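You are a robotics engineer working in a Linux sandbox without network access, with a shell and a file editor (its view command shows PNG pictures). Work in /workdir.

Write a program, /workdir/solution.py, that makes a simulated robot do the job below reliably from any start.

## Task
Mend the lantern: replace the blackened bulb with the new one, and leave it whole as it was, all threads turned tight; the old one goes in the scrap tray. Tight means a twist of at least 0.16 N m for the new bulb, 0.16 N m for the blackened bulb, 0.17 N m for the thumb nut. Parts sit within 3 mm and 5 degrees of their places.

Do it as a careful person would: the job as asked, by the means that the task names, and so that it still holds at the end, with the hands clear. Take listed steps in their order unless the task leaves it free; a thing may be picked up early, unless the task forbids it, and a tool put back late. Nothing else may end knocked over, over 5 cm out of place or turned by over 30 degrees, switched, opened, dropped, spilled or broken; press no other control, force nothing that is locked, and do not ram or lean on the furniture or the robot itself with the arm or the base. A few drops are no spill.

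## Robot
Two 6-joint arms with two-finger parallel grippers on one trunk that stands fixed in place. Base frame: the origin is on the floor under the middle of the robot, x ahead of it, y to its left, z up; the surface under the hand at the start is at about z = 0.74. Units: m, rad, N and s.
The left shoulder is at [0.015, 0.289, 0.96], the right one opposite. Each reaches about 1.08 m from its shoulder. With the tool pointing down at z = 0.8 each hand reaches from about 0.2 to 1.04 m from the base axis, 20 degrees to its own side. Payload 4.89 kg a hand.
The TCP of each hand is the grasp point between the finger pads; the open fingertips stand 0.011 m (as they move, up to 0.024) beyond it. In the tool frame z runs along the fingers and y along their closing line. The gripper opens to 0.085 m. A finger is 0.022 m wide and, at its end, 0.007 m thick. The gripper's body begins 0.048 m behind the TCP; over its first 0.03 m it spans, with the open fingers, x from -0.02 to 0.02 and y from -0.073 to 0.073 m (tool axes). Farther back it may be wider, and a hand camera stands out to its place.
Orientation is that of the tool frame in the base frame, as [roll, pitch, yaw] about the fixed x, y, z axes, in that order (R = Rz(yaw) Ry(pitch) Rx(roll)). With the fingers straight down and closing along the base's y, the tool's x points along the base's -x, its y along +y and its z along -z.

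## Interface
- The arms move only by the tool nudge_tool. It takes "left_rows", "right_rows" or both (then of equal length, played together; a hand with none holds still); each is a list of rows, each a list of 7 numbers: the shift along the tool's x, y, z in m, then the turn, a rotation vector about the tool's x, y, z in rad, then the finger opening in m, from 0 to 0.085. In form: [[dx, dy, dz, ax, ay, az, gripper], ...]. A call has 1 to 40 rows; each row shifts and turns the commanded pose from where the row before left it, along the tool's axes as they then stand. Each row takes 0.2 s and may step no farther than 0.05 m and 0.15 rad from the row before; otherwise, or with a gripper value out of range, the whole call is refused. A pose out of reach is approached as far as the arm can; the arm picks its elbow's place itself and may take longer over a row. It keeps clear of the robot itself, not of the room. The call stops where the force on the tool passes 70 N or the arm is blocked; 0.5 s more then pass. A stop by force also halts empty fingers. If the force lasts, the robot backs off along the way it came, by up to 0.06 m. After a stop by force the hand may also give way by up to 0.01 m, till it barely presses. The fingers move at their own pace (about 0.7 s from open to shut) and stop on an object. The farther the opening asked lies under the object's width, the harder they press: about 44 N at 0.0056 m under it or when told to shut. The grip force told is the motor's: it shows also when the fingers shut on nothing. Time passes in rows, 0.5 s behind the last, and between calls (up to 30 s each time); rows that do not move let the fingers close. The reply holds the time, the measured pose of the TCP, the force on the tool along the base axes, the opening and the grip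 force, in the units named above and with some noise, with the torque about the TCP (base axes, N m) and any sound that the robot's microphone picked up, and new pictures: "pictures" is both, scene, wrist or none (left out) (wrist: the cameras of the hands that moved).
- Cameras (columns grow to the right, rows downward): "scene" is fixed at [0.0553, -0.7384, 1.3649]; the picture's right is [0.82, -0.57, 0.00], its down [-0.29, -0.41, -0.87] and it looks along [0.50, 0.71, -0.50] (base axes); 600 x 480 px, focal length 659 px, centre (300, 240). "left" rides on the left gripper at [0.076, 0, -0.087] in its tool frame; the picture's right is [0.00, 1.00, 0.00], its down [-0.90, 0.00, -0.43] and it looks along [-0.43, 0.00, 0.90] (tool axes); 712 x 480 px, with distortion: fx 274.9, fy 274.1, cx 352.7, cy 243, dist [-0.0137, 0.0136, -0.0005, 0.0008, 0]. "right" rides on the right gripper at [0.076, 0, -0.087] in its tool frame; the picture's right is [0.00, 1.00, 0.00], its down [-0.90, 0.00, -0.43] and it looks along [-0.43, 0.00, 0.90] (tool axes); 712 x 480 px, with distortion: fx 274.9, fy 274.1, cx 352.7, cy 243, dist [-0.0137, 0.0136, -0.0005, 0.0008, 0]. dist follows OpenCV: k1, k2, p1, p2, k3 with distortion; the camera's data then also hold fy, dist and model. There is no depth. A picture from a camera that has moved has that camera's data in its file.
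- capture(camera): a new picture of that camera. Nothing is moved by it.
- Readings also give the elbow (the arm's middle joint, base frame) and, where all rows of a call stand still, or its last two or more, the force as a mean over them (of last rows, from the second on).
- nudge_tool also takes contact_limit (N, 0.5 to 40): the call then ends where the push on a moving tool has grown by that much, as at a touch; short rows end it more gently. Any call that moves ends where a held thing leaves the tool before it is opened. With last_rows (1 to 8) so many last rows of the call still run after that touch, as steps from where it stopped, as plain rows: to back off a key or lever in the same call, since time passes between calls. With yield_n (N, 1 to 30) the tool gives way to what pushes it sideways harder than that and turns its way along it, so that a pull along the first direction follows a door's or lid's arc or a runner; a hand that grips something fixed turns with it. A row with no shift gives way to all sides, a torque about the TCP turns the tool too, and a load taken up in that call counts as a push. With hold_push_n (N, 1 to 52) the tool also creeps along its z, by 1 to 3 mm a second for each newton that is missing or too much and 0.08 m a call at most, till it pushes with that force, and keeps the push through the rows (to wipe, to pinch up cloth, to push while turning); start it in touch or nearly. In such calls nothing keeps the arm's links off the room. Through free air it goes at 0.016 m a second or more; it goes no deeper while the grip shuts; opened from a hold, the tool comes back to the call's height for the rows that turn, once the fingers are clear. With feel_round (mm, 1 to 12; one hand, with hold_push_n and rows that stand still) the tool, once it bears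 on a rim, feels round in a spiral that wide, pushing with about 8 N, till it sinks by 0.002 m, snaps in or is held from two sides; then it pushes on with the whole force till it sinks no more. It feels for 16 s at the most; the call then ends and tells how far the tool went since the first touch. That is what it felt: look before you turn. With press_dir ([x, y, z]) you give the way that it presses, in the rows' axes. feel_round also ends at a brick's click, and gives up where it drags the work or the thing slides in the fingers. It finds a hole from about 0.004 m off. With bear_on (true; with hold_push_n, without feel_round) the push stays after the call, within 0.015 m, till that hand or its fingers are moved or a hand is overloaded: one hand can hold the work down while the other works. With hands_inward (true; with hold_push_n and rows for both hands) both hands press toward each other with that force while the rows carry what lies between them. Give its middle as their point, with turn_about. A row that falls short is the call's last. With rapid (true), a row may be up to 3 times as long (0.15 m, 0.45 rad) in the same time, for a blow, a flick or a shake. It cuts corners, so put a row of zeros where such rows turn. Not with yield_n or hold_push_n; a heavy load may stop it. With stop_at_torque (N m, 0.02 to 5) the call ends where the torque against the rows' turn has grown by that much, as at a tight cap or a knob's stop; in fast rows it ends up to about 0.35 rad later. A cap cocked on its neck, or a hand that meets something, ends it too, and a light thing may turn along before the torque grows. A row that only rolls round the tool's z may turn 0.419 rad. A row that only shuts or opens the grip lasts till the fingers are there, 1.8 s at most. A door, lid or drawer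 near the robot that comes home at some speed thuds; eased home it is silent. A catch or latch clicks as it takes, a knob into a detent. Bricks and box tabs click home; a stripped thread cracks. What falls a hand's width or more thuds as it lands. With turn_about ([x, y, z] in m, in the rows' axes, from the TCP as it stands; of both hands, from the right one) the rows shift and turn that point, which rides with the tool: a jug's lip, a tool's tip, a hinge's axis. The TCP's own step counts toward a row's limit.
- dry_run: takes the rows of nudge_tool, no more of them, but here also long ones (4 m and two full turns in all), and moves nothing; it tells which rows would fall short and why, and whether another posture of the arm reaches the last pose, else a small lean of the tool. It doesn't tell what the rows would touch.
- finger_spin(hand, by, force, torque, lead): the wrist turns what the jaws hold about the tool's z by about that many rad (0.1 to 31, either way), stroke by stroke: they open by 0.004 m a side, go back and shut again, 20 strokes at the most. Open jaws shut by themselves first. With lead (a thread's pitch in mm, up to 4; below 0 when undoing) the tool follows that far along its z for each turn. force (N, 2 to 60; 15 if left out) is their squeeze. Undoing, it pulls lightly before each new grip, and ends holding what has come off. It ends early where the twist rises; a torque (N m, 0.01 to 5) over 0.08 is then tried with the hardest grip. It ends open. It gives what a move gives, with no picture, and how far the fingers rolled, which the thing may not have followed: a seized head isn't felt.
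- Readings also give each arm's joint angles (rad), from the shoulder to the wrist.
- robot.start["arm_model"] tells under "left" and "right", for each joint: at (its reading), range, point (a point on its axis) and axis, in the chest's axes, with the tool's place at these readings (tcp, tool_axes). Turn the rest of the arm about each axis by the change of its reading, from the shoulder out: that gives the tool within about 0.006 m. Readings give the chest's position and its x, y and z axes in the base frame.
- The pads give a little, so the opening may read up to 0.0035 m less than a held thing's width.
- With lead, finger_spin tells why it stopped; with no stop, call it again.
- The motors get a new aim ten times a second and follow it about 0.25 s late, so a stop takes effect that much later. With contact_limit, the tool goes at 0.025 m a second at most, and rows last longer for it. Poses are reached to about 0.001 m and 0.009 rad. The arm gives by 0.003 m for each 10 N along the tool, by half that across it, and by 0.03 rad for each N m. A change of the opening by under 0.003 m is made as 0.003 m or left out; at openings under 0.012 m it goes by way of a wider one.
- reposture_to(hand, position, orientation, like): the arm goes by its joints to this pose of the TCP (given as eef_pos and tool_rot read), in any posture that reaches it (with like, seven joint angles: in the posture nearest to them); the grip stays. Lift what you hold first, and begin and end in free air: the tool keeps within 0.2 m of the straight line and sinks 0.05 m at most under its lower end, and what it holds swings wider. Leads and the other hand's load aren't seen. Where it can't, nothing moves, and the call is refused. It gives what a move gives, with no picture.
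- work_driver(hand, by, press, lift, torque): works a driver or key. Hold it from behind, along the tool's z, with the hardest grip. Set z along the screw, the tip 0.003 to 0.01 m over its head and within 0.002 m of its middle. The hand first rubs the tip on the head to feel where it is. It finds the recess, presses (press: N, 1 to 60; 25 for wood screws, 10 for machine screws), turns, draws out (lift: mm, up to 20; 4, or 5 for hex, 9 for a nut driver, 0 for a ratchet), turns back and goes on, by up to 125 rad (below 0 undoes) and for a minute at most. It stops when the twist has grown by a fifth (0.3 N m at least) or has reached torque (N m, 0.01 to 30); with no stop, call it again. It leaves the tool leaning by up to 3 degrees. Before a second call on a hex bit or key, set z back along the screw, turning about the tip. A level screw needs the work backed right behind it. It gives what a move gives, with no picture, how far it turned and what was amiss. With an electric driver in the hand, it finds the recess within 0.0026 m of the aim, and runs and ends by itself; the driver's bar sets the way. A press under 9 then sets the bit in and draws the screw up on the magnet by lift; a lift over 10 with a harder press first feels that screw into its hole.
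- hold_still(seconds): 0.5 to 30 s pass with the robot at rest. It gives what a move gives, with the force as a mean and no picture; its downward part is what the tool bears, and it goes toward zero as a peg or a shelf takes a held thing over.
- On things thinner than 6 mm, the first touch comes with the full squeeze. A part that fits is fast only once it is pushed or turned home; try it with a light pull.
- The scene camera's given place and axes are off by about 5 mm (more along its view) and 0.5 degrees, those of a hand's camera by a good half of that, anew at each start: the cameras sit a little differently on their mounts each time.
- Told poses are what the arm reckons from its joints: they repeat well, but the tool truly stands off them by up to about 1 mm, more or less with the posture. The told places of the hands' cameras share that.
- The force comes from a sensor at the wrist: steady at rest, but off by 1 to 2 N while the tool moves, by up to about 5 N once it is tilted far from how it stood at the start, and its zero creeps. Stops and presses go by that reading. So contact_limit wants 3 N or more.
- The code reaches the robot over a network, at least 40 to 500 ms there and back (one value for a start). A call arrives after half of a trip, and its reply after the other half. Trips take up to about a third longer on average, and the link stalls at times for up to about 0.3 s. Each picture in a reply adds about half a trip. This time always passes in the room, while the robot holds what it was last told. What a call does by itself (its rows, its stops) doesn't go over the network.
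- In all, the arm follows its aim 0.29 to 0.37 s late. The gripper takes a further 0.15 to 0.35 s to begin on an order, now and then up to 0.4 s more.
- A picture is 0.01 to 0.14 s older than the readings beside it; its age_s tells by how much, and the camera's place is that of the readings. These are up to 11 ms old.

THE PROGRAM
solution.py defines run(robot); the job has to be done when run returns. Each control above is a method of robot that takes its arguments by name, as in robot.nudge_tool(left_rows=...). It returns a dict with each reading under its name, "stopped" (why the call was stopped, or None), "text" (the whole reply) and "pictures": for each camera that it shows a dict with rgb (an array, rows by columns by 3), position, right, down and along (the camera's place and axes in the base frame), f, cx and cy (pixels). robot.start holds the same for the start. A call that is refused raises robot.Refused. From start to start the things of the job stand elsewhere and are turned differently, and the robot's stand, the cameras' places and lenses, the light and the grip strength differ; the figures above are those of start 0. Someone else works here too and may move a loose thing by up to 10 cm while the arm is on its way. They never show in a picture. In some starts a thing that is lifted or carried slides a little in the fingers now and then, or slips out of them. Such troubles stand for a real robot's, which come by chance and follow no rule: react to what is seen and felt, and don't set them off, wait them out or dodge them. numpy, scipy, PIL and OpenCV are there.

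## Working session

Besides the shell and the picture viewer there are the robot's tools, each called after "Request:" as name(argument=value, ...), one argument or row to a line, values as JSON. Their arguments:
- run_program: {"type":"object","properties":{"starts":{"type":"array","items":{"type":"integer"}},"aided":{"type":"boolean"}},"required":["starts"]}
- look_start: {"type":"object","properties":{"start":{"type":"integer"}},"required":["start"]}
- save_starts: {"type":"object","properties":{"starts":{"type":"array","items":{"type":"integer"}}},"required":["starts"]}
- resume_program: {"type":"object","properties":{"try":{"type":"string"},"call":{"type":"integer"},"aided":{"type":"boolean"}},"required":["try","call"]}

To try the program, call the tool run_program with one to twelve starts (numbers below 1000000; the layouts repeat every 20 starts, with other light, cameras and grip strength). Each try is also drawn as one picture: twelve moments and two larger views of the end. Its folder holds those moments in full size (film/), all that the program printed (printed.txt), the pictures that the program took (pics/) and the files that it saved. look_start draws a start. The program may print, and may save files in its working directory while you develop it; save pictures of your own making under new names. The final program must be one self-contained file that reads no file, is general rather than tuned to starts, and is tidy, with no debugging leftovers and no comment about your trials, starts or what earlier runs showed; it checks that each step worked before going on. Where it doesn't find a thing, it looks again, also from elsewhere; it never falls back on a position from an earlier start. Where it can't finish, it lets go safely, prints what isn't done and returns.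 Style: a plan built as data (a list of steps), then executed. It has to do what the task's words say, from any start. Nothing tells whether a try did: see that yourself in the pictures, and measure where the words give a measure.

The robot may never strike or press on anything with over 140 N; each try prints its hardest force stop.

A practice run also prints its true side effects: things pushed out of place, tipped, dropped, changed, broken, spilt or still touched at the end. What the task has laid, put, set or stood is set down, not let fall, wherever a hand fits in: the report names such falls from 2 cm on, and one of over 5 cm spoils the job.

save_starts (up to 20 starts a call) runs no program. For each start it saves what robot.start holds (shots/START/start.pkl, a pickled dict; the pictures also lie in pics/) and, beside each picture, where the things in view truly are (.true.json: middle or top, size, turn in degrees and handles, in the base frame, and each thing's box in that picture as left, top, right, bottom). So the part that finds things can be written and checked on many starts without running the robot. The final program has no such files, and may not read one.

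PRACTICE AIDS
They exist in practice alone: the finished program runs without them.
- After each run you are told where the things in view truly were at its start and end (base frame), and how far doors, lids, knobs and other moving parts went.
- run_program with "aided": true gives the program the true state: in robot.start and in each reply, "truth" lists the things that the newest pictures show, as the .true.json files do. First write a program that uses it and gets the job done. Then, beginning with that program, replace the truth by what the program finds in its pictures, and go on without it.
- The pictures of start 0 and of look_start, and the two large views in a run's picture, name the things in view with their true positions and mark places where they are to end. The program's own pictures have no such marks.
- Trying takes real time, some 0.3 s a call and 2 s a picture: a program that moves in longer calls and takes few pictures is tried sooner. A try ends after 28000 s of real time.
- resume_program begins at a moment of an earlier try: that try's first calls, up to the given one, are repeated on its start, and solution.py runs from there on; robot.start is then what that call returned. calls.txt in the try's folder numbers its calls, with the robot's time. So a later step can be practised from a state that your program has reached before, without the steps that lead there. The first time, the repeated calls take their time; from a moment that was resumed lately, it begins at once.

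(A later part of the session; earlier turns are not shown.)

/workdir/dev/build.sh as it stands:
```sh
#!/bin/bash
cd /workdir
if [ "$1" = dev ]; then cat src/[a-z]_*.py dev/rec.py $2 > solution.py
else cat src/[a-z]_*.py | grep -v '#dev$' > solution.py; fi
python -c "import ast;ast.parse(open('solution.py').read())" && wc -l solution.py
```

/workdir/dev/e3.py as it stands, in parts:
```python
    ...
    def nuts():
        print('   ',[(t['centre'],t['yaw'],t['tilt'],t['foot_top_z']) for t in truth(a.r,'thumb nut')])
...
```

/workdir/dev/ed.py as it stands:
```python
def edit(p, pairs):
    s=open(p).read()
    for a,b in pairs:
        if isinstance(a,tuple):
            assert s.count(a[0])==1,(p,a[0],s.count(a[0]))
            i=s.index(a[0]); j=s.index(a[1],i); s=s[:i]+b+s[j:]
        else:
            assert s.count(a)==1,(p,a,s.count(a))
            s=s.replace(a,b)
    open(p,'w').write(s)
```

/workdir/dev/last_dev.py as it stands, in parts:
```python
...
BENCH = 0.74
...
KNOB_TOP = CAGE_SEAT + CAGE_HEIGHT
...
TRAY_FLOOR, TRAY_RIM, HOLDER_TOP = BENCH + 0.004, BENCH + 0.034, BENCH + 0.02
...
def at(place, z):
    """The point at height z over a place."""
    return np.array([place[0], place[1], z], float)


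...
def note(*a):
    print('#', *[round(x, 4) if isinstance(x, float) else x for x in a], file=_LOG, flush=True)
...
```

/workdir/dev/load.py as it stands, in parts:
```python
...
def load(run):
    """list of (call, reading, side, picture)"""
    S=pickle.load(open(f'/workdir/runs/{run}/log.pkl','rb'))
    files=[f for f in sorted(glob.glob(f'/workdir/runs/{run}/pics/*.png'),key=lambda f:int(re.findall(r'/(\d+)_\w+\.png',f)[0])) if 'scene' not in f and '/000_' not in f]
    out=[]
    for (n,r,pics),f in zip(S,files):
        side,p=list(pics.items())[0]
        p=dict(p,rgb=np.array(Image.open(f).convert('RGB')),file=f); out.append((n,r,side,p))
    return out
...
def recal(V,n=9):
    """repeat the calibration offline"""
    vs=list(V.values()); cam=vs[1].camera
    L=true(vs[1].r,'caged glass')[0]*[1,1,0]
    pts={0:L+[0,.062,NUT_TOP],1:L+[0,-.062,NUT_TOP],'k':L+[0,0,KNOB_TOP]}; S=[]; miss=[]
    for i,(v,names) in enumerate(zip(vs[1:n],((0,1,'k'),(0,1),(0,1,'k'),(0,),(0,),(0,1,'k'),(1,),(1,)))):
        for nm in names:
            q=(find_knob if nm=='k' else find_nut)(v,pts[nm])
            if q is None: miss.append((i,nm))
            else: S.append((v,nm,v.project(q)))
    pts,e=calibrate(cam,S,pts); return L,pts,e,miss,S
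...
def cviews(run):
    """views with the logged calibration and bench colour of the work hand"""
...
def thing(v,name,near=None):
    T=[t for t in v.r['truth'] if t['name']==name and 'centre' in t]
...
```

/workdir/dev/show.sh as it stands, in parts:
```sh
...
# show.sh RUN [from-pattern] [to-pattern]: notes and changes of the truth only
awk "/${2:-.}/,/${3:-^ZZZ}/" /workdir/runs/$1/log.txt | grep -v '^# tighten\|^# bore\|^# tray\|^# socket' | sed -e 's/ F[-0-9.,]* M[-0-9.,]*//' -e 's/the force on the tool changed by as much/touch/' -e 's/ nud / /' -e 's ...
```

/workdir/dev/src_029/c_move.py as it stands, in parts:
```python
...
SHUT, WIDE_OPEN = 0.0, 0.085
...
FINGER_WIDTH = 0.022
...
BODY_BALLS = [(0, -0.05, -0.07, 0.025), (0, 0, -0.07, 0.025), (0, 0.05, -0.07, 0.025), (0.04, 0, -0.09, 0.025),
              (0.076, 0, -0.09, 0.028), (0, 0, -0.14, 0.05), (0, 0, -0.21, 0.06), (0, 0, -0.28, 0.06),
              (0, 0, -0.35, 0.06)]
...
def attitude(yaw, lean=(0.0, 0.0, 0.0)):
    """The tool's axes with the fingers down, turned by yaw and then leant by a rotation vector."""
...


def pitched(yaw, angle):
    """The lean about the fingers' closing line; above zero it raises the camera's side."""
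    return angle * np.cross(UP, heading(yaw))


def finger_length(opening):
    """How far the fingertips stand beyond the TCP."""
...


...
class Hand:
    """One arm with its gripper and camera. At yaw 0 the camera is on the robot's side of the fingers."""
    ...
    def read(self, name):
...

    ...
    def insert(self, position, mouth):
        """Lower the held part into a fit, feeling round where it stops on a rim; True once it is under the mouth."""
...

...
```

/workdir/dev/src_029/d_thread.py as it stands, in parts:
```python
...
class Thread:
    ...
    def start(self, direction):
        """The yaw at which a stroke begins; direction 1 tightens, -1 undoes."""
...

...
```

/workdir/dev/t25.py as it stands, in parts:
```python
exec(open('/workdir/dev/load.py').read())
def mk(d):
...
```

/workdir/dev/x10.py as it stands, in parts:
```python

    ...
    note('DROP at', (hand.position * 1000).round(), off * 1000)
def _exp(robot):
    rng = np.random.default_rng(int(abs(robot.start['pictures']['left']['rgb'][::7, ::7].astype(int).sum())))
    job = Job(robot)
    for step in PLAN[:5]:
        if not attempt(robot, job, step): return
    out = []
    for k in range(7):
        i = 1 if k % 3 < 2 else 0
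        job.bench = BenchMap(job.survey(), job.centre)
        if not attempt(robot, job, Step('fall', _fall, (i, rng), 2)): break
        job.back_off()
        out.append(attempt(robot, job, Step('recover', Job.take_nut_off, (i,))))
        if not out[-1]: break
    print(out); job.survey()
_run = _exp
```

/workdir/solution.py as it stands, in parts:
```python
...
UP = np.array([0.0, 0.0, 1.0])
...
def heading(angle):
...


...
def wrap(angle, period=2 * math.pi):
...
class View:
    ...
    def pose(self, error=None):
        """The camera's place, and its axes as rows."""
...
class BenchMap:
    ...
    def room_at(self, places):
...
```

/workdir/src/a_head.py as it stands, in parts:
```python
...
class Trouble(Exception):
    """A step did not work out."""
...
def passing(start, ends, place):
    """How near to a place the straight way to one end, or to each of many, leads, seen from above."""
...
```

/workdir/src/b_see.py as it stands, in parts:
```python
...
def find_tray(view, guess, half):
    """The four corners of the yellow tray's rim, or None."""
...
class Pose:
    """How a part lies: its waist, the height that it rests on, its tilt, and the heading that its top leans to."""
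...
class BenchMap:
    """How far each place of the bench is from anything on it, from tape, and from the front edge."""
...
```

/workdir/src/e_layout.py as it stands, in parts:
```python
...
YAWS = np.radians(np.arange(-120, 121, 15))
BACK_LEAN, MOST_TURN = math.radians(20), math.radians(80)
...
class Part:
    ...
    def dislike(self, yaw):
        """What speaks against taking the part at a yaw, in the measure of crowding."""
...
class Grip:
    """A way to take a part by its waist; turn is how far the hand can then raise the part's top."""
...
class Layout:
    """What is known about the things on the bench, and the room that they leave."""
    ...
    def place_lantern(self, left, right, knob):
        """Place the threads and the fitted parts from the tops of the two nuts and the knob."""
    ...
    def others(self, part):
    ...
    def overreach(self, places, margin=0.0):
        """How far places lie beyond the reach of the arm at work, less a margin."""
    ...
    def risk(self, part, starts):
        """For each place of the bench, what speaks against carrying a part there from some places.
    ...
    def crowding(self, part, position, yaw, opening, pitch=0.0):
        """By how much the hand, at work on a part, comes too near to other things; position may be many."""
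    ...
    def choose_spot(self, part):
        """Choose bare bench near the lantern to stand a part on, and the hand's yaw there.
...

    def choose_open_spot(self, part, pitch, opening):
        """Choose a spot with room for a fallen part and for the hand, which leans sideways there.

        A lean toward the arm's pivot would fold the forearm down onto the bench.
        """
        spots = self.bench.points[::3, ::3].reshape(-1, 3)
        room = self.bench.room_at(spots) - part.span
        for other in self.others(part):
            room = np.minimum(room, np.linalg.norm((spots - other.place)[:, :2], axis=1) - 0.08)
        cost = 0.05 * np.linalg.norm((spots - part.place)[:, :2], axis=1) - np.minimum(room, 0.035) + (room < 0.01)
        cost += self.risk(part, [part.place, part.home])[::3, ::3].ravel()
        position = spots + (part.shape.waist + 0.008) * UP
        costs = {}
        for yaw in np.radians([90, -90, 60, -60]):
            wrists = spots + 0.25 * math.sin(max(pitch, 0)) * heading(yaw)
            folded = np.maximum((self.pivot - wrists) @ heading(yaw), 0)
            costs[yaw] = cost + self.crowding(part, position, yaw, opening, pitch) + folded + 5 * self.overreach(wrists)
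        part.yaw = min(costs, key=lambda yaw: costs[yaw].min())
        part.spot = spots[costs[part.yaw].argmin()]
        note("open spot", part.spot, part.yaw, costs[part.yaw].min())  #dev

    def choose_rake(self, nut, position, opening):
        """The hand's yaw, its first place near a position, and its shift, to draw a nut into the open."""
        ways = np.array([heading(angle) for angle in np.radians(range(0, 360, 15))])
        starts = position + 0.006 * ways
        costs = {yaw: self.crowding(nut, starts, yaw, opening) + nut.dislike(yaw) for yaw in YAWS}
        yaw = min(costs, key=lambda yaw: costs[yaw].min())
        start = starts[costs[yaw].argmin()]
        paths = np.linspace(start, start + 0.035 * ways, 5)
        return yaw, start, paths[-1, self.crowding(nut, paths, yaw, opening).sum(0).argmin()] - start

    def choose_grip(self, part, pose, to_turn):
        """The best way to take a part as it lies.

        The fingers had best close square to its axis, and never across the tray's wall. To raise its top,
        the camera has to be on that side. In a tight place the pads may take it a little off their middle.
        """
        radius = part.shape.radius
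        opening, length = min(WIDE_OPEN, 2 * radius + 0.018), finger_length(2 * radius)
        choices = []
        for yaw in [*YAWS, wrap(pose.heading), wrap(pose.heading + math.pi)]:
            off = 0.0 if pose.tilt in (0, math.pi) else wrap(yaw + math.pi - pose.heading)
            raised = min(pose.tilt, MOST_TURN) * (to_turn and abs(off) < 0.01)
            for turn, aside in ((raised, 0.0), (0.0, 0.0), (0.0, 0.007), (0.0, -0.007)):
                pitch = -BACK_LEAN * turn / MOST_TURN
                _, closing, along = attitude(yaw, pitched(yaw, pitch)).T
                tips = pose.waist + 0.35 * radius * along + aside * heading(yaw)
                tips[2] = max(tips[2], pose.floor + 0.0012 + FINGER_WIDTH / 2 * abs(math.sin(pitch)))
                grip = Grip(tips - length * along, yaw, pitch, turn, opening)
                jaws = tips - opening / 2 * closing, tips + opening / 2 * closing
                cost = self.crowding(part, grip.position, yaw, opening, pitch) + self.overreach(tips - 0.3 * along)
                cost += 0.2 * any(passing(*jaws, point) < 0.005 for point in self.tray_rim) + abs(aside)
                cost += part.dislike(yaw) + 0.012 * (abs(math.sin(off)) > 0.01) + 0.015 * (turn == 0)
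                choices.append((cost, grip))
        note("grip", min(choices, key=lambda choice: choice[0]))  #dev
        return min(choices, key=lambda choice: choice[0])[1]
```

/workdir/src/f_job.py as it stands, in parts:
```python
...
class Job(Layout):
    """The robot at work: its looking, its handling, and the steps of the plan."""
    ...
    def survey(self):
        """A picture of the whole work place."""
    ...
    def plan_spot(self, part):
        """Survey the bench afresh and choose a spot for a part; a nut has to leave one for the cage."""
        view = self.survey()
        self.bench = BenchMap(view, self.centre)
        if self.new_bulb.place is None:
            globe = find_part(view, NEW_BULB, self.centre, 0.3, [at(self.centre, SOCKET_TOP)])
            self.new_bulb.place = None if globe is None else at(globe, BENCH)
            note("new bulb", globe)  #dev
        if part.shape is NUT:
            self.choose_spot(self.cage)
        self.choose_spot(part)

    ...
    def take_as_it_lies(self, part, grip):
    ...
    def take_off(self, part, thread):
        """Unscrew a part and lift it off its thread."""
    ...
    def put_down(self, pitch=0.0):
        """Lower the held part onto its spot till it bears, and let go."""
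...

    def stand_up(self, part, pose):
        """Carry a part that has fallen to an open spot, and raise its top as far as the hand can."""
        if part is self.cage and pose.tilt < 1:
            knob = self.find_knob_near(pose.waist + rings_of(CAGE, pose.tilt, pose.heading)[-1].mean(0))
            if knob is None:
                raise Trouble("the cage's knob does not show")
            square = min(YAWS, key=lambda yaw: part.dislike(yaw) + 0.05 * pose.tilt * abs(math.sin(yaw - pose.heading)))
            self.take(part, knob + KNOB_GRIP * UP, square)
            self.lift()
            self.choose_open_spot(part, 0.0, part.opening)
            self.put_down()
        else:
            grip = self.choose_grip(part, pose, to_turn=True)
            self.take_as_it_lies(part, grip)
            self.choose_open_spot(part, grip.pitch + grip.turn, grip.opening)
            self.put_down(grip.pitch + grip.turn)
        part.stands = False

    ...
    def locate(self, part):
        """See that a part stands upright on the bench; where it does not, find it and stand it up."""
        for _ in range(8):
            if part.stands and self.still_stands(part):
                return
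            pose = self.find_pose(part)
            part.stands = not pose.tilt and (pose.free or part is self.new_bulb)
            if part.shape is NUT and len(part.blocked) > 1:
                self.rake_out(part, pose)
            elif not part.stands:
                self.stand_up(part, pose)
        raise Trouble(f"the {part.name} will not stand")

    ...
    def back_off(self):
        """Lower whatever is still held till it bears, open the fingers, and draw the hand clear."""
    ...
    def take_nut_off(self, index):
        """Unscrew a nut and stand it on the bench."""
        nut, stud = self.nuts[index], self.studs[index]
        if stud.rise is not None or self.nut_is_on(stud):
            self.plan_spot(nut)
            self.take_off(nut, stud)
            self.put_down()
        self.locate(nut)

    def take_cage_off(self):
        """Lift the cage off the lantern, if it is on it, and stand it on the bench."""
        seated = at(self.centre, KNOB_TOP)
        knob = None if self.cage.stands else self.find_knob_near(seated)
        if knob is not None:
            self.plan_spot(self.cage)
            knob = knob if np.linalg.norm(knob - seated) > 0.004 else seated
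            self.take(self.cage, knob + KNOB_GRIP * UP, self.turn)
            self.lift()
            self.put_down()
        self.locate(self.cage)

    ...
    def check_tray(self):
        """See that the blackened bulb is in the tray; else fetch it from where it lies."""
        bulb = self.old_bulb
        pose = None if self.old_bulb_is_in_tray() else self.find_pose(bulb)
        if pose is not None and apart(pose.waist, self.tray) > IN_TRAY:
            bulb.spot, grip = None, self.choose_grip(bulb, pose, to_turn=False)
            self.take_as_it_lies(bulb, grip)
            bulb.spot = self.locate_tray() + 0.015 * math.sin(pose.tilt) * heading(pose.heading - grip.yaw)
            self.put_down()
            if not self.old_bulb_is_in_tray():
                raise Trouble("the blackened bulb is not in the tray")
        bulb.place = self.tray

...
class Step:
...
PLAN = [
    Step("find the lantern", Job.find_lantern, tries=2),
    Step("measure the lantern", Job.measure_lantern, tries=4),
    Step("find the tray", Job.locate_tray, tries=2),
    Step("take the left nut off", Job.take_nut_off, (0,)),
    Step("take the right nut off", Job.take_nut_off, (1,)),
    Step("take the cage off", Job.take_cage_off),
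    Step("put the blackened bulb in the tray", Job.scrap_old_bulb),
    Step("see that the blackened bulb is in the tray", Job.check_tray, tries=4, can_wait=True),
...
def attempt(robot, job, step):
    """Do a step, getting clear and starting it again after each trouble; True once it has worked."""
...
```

```bash
cd /workdir; g(){ grep '^# \(pose\|grip\|open\|rake\|TROUB\|DROP\)\|STOP\|hold_\| n(\| T(' | sed -e 's/np.float64//g' -e 's/ F[-0-9.,]* M[-0-9.,]*//' -e 's/the force on the tool changed by as much/touch/' -e 's/\(\.[0-9][0-9][0-9]\)[0-9]*/\1/g' -e 's/Grip(position=array//' -e 's/opening.*//' -e 's/ nud//' -e 's/ t[0-9]* / /' | tr -s ' ' | cut -c1-130; }; echo 220; n=$(grep -n "# DROP" runs/034_start220/log.txt | tail -1 | cut -d: -f1); sed -n "$n,\$p" runs/034_start220/log.txt | g | head -24; echo 203; cat runs/034_start203/log.txt | g | grep -B4 'was blocked (fore' | grep -v TROUB | head -18; echo 215;  cat runs/034_start215/log.txt | g | grep -B3 ' T(' | tail -22
```

```text
220
# DROP at [ 556. -124. 854.] [-6.981 -1.098 0. ]
# pose [ 373.204 -156.310 744.25 ] 0.74 180 -180 [0.917 0.849 0.844 0.899]
# grip ((0.0), ([ 0.366, -0.156, 0.766]), yaw=(0.0), pitch=-0.349, turn=1.396, 
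785 366.9,-156.4,767.0 y-0.00 w0.024 g34.9 n(374,-156,747,-11,180)
786 contact=12 366.8,-156.4,796.2 y-0.00 w0.023 g34.4 n(374,-156,776,-2,179)
# open spot [0.410 0.123 0.74 ] 1.570 0.005
787 366.4,-155.9,860.2 y-0.00 w0.0 g28.4 STOP the held thing left the tool; the comman n(290,-213,564,-1,133)
# TROUBLE recover : stopped in row 4 (right hand): the held thing left the tool; the commanded pose is now the measured one
788 366.4,-155.9,860.3 y-0.00 w0.0 g28.0 heard: thud, thud n(472,-234,15,-34,112)
789 366.4,-155.9,860.3 y-0.00 w0.009 g0.0 n(419,-383,12,-123,90)
# TROUBLE recover : the thumb nut is nowhere to be seen
# TROUBLE recover : the thumb nut is nowhere to be seen
# TROUBLE recover : the thumb nut is nowhere to be seen
# TROUBLE recover : the thumb nut is nowhere to be seen
# TROUBLE recover : the thumb nut is nowhere to be seen
# TROUBLE recover : the thumb nut is nowhere to be seen
# TROUBLE recover : the thumb nut is nowhere to be seen
203
275 755.8,-66.7,860.4 y-0.87 w0.025 g39.8 n(761,-72,843,-138,90)
276 755.6,-66.4,860.6 y-0.87 w0.025 g40.4 n(757,-67,841,-153,70) SLIP[-1.3 0.4 19.5]->[-1.4 0.7 19.6],tilt90->70
277 617.2,147.3,860.8 y-1.05 w0.025 g39.5 n(618,147,841,-163,69)
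278 617.7,146.9,802.2 y-1.05 w0.025 g39.8 n(609,162,791,173,10) SLIP[-1.4 0.7 19.6]->[-0.9 -0. 20.7],tilt70->10
279 contact=4 622.4,148.3,765.6 y-1.01 w0.025 g40.0 STOP the arm was blocked (forearm on somethin n(614,163,754,172,11)
--
448 658.5,13.1,859.8 y-2.09 w0.024 g39.8 n(654,8,840,-166,180)
449 658.0,12.3,859.5 y-2.10 w0.024 g39.5 n(658,13,838,-168,160) SLIP[ 0.4 -1. 21. ]->[ 0.6 -0.4 21.5],tilt180->160
450 616.8,147.9,860.5 y-1.05 w0.024 g39.8 n(617,149,839,-108,160)
451 617.4,147.2,801.8 y-1.05 w0.024 g40.3 n(608,164,791,-140,100) SLIP[ 0.6 -0.4 21.5]->[ 0.3 0.3 22.1],tilt160->100
452 contact=4 622.2,148.4,764.9 y-1.01 w0.024 g40.3 STOP the arm was blocked (forearm on somethin n(613,165,754,-140,100)
--
875 464.9,-184.3,860.1 y0.52 w0.024 g39.9 n(464,-184,839,-36,160) SLIP[ 0.8 -0.1 21.4]->[ 0.6 0.7 21.1],tilt180->160
876 616.8,148.0,861.3 y-1.05 w0.024 g39.6 n(616,149,840,-126,160)
877 617.7,146.1,801.4 y-1.05 w0.024 g39.6 n(608,163,791,-145,100) SLIP[ 0.6 0.7 21.1]->[ 0.8 0.2 22.1],tilt160->100
878 contact=4 617.1,147.3,763.5 y-1.05 w0.024 g39.4 STOP touch C(613,-59,824,-90,0) n(607,165,753,-145,100)
879 contact=4 625.9,146.0,774.7 y-1.02 w0.024 g40.2 STOP the arm was blocked (forearm on somethin n(616,163,765,-145,100)
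215
1 399.2,477.0,999.4 y0.00 w0.085 g0.1 C(613,-60,824,-90,0) N(468,-117,781,-103,0) n(613,2,782,-90,0) n(613,-122,782,-90,0) O(613,-
2 499.8,-172.0,1080.7 y0.00 w0.085 g0.0 H(461,-146,750,-103,0) T(578,-230,757,-90,0)
--
195 696.9,-167.5,860.6 y-0.01 w0.024 g36.4 n(697,-168,841,-146,0)
196 611.7,-129.7,858.3 y1.58 w0.024 g36.3 n(612,-129,838,-55,1)
197 611.3,-129.3,854.4 y1.57 w0.024 g36.6 n(611,-129,834,-55,0)
198 611.4,-129.4,854.0 y1.57 w0.039 g0.1 n(604,-174,752,8,90) T(578,-238,757,-93,0)
--
492 552.0,24.4,928.2 y-0.00 w0.024 g37.0 n(551,24,909,-177,1)
493 615.0,-127.8,928.5 y1.57 w0.024 g37.0 n(615,-128,909,-87,1)
494 615.1,-128.1,851.2 y1.57 w0.024 g37.2 n(615,-129,832,-87,1)
495 615.1,-128.2,851.1 y1.58 w0.039 g0.0 heard: thud n(637,-182,747,-44,0) T(576,-266,757,-110,0)
```

```bash
cd /workdir; grep -A3 '# rake' runs/034_start20[37]/log.txt runs/034_start21*/log.txt | grep 'rake\|hold' | sed -e 's/ F[-0-9.,]* M[-0-9.,]*//' -e 's/runs.034_start//' | cut -c1-170
cat > /tmp/e.py <<'EOF'
import sys; sys.path.insert(0,'dev')
from ed import edit
edit('src/c_move.py',[('(0, 0, -0.14, 0.05), (0, 0, -0.21, 0.06)','(0, 0, -0.138, 0.055), (0, 0, -0.21, 0.06)')])
edit('src/e_layout.py',[
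(('    def choose_open_spot(','    def choose_rake('),'''    def choose_open_spot(self, part, pitch, opening, next_yaw=None):
        """Choose a spot with room for a fallen part and for the hand, which leans sideways there.

        A lean toward the arm's pivot would fold the forearm down onto the bench. A part that will still
        lie there also needs room for the grip that raises it, at next_yaw from the hand's present one.
        """
        spots = self.bench.points[::3, ::3].reshape(-1, 3)
        room = self.bench.room_at(spots) - part.span
        for other in self.others(part):
            room = np.minimum(room, np.linalg.norm((spots - other.place)[:, :2], axis=1) - 0.08)
        cost = 0.05 * np.linalg.norm((spots - part.place)[:, :2], axis=1) - np.minimum(room, 0.035) + (room < 0.01)
        cost += self.risk(part, [part.place, part.home])[::3, ::3].ravel()
        position = spots + (part.shape.waist + 0.008) * UP
        costs = {}
        for yaw in np.radians([90, -90, 60, -60] + [0, 30, -30] * (pitch <= 0)):
            wrists = spots + 0.25 * math.sin(max(pitch, 0)) * heading(yaw)
            costs[yaw] = cost + self.crowding(part, position, yaw, opening, pitch) + 5 * self.overreach(wrists)
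            if pitch > 0:
                costs[yaw] += np.maximum((self.pivot - wrists) @ heading(yaw), 0)
                costs[yaw] += 0.4 * np.maximum(0.09 - passing(self.pivot, wrists, self.centre), 0)
            if next_yaw is not None:
                again = wrap(yaw + next_yaw)
                costs[yaw] += self.crowding(part, position + 0.02 * UP, again, opening, -BACK_LEAN)
                costs[yaw] += part.dislike(again) + self.overreach(spots - 0.1 * heading(again))
        part.yaw = min(costs, key=lambda yaw: costs[yaw].min())
        part.spot = spots[costs[part.yaw].argmin()]
        note("open spot", part.spot, part.yaw, costs[part.yaw].min())  #dev

'''),
(('    def choose_grip(','        note("grip"'),'''    def choose_grip(self, part, pose, urge):
        """The best way to take a part as it lies; urge is what it is worth to raise its top.

        The fingers had best close square to its axis, and never across the tray's wall. To raise its top,
        the camera has to be on that side. In a tight place the hand may lean back, or grip off the middle.
        """
        radius = part.shape.radius
        opening, length = min(WIDE_OPEN, 2 * radius + 0.018), finger_length(2 * radius)
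        choices = []
        for yaw in [*YAWS, wrap(pose.heading), wrap(pose.heading + math.pi)]:
            off = 0.0 if pose.tilt in (0, math.pi) else wrap(yaw + math.pi - pose.heading)
            ways = [(0.0, 0.0, 0.0, urge), (0.0, -BACK_LEAN, 0.0, urge + 0.01)]
            ways += [(0.0, 0.0, aside, urge + 0.007) for aside in (-0.007, 0.007)]
            if urge and pose.tilt and abs(off) < 0.01:
                turn = min(pose.tilt, MOST_TURN)
                ways.append((turn, -BACK_LEAN * turn / MOST_TURN, 0.0, 0.0))
            for turn, pitch, aside, cost in ways:
                _, closing, along = attitude(yaw, pitched(yaw, pitch)).T
                tips = pose.waist + 0.35 * radius * along + aside * heading(yaw)
                tips[2] = max(tips[2], pose.floor + 0.0012 + FINGER_WIDTH / 2 * abs(math.sin(pitch)))
                grip = Grip(tips - length * along, yaw, pitch, turn, opening)
                jaws = tips - opening / 2 * closing, tips + opening / 2 * closing
                cost += self.crowding(part, grip.position, yaw, opening, pitch) + self.overreach(tips - 0.3 * along)
                cost += 0.2 * any(passing(*jaws, point) < 0.005 for point in self.tray_rim)
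                cost += part.dislike(yaw) + 0.012 * (abs(math.sin(off)) > 0.01)
                choices.append((cost, grip))
'''),
])
edit('src/f_job.py',[
('    def stand_up(self, part, pose):','    def stand_up(self, part, pose, urge):'),
('''            grip = self.choose_grip(part, pose, to_turn=True)
            self.take_as_it_lies(part, grip)
            self.choose_open_spot(part, grip.pitch + grip.turn, grip.opening)
''','''            grip = self.choose_grip(part, pose, urge)
            self.take_as_it_lies(part, grip)
            next_yaw = None if grip.turn or pose.tilt in (0, math.pi) else pose.heading + math.pi - grip.yaw
            self.choose_open_spot(part, grip.pitch + grip.turn, grip.opening, next_yaw)
'''),
('''        for _ in range(8):
            if part.stands''','''        for urge in np.linspace(0.015, 0.085, 8):
            if part.stands'''),
('                self.stand_up(part, pose)\n','                self.stand_up(part, pose, urge)\n'),
('self.choose_grip(bulb, pose, to_turn=False)','self.choose_grip(bulb, pose, urge=0.0)'),
('''            self.take_off(nut, stud)
            self.put_down()
        self.locate(nut)
''','''            self.take_off(nut, stud)
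            self.put_down()

    def check_nut(self, index):
        """See that a nut that was taken off stands on the bench."""
        self.locate(self.nuts[index])
'''),
('''    Step("take the right nut off", Job.take_nut_off, (1,)),
    Step("take the cage off", Job.take_cage_off),
''','''    Step("see that the left nut stands", Job.check_nut, (0,), tries=3, can_wait=True),
    Step("take the right nut off", Job.take_nut_off, (1,)),
    Step("see that the right nut stands", Job.check_nut, (1,), tries=3, can_wait=True),
    Step("take the cage off", Job.take_cage_off),
    Step("see that the left nut is clear of the lantern", Job.check_nut, (0,), can_wait=True),
    Step("see that the right nut is clear of the lantern", Job.check_nut, (1,), can_wait=True),
'''),
])
EOF
python /tmp/e.py; dev/build.sh; python dev/lint.py; cp dev/v3/solution.py solution.py
```

```text
203/log.txt:# rake [652.2938 -13.275  752.    ] [656.5364  -9.0324 787.9712] [17.5    30.3109  0.    ] -2.0944 [-0.6364 -0.7676  0.0288]
203/log.txt-429 t1054 nud hold_pu=4 673.3,21.0,785.3 y-2.10 w0.0045 g0.0  n(654,8,747,-166,180)
203/log.txt:# rake [ 592.3688 -116.7062  752.    ] [ 586.5732 -118.2592  787.9712] [-30.3109 -17.5      0.    ] 1.0472 [ 0.1268  0.5592 -0.3712]
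203/log.txt-822 t1998 nud hold_pu=4 556.2,-135.0,784.4 y1.05 w0.0045 g0.1  n(574,-120,747,4,180)
1674 solution.py
unused ['run']
unused methods []
unknown attrs ['HALF', 'STEP']
long lines []
```

```bash
cd /workdir; cat > /tmp/e.py <<'EOF'
import sys; sys.path.insert(0,'dev')
from ed import edit
edit('src/f_job.py',[
('''            self.put_down()

    def check_nut(self, index):
        """See that a nut that was taken off stands on the bench."""
        self.locate(self.nuts[index])
''','''            self.put_down()
        self.locate(nut)

    def gather_nuts(self):
        """Fetch out a nut that lay too close under the cage to be reached while that was on."""
        for nut in self.nuts:
            if not nut.stands:
                nut.blocked = ()
                self.locate(nut)
'''),
(('    Step("take the left nut off"','    Step("put the blackened bulb in the tray"'),'''    Step("take the left nut off", Job.take_nut_off, (0,), can_wait=True),
    Step("take the right nut off", Job.take_nut_off, (1,), can_wait=True),
    Step("take the cage off", Job.take_cage_off),
    Step("see that both nuts stand on the bench", Job.gather_nuts, can_wait=True),
'''),
('''        seated = at(self.centre, KNOB_TOP)
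        knob = None if''','''        if any(stud.rise is not None for stud in self.studs):
            raise Trouble("a thumb nut is still on")
        seated = at(self.centre, KNOB_TOP)
        knob = None if'''),
])
edit('src/f_job.py',[('''            if not nut.stands:
                nut.blocked = ()
                self.locate(nut)''','''            if not nut.stands:
                self.locate(nut)''')])
EOF
python /tmp/e.py
cat > dev/t26.py <<'EOF'
src=open('/workdir/dev/load.py').read().replace("zip(S,files)","zip(S[:22],files)")
exec(src)
note=lambda *a:None
rng=np.random.default_rng(0)
for run in sys.argv[1:]:
    V=cviews(run); cam=list(V.values())[-1].camera
    sv=[v for v in V.values() if v.camera is cam and v.tool_position[2]>1.05][-1]
    L=at(thing(sv,'caged glass')['centre'],BENCH)
    lay=Layout(L); lay.place_lantern(L+[0,.062,0],L-[0,.062,0],L); lay.bench=BenchMap(sv,L)
    lay.pivot=np.array([0.06,0.42 if L[1]>0.015 and sv.hand.side=='left' else -0.42,0.96])
    lay.new_bulb.place=at(thing(sv,'new bulb')['centre'],BENCH)
    for v in V.values():
        if v.camera is cam and 0.97<v.tool_position[2]<1.0:
            c=find_tray(v,L+[0,-.17,0],0.13)
            if c is not None: lay.tray=at(c.mean(0),TRAY_FLOOR); lay.tray_rim=np.linspace(c,np.roll(c,1,axis=0),16,endpoint=False).reshape(-1,3)
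    lay.choose_spot(lay.nuts[0]); lay.nuts[0].place=lay.nuts[0].spot
    nut=lay.nuts[1]; res=[]; t0=time.time()
    for k in range(10):
        while True:
            p=L+rng.uniform(0.06,0.12)*heading(rng.uniform(-math.pi,math.pi))
            if lay.bench.room_at(p)[0]>0.012: break
        tilt=math.radians(rng.choice([90,90,180,36])); h=rng.uniform(-math.pi,math.pi); seq=''
        for urge in np.linspace(0.015,0.085,8):
            pose=Pose(at(p,0.751),BENCH,tilt,h); nut.place=at(p,BENCH)
            g=lay.choose_grip(nut,pose,urge)
            ny=None if g.turn or tilt in (0,math.pi) else h+math.pi-g.yaw
            lay.choose_open_spot(nut,g.pitch+g.turn,g.opening,ny)
            seq+='R' if g.turn else 'l' if g.pitch else 'm'
            h=wrap((nut.yaw+math.pi) if g.turn else h+nut.yaw-g.yaw); p=nut.spot; tilt-=g.turn
            if tilt<0.3: break
            if tilt<2: tilt=math.pi/2
        res.append(seq+'@%d,%d'%tuple((p-L)[:2]*100))
    print(run,sv.hand.side,L[:2],*res,round(time.time()-t0))
    del V
EOF
python dev/t26.py 034_start224 034_start207 034_start221 034_start203 034_start226 034_start220
```

```text
034_start224 left [0.61 0.04] mR@-11,12 mR@-11,12 RR@-11,12 lR@-11,13 lR@-12,12 RR@-11,12 RR@-11,12 mR@-11,13 RR@-11,12 RR@-11,12 24
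034_start207 left [0.56 0.09] R@-11,16 lR@-16,-15 RR@-16,-13 RR@-10,19 mR@-16,-13 RR@-15,12 R@-12,14 mR@-16,-15 lR@-11,16 mR@-11,16 22
034_start221 left [0.71 0.14] mR@-18,-5 R@-17,-3 mR@-18,-5 RR@-1,25 mR@-1,25 mR@-17,-3 mR@-18,-5 R@-18,-5 mR@-18,-5 R@-18,-5 22
034_start203 right [ 0.61 -0.06] mR@-18,-3 mR@-18,-3 RR@-18,-3 R@-18,-3 mR@-18,-3 mR@-18,-3 RR@-18,-3 RR@-18,-3 mR@-18,-3 mR@-18,-3 25
034_start226 left [0.61 0.04] RR@-10,19 mR@-12,18 RR@-10,19 RmR@-12,18 lR@-10,19 mR@-10,19 RmR@-12,18 mR@-12,18 mR@-10,19 mR@-12,18 29
034_start220 right [ 0.56 -0.06] mR@-11,14 RR@-11,14 mR@-11,16 mRR@-11,14 mR@-11,14 R@-16,-10 RR@-11,14 mR@-11,16 mR@-11,16 lR@-11,14 25
```

```bash
cd /workdir; python - <<'EOF'
s=open('dev/x10.py').read()
s=s[:s.index('def _exp')]+'''def _exp(robot):
    rng = np.random.default_rng(int(abs(robot.start['pictures']['left']['rgb'][::7, ::7].astype(int).sum())))
    job = Job(robot)
    play = Hand.play
    def capped(self, *a, **k):
        if _N[0] > 560: raise RuntimeError('cap')
        return play(self, *a, **k)
    Hand.play = capped
    for step in PLAN[:5]:
        if not attempt(robot, job, step): return
    for k in range(7):
        if _N[0] > 400: break
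        i = 1 if k % 3 < 2 else 0
        job.bench = BenchMap(job.survey(), job.centre)
        if not attempt(robot, job, Step('fall', _fall, (i, rng), 2)): break
        job.back_off()
        ok = attempt(robot, job, Step('recover', Job.take_nut_off, (i,), 3)); print(ok)
        if not ok: break
    print([attempt(robot, job, step) for step in PLAN[5:7]]); job.survey()
_run = _exp
'''
open('dev/x12.py','w').write(s)
EOF
dev/build.sh dev dev/x12.py
```

```text
1786 solution.py
```

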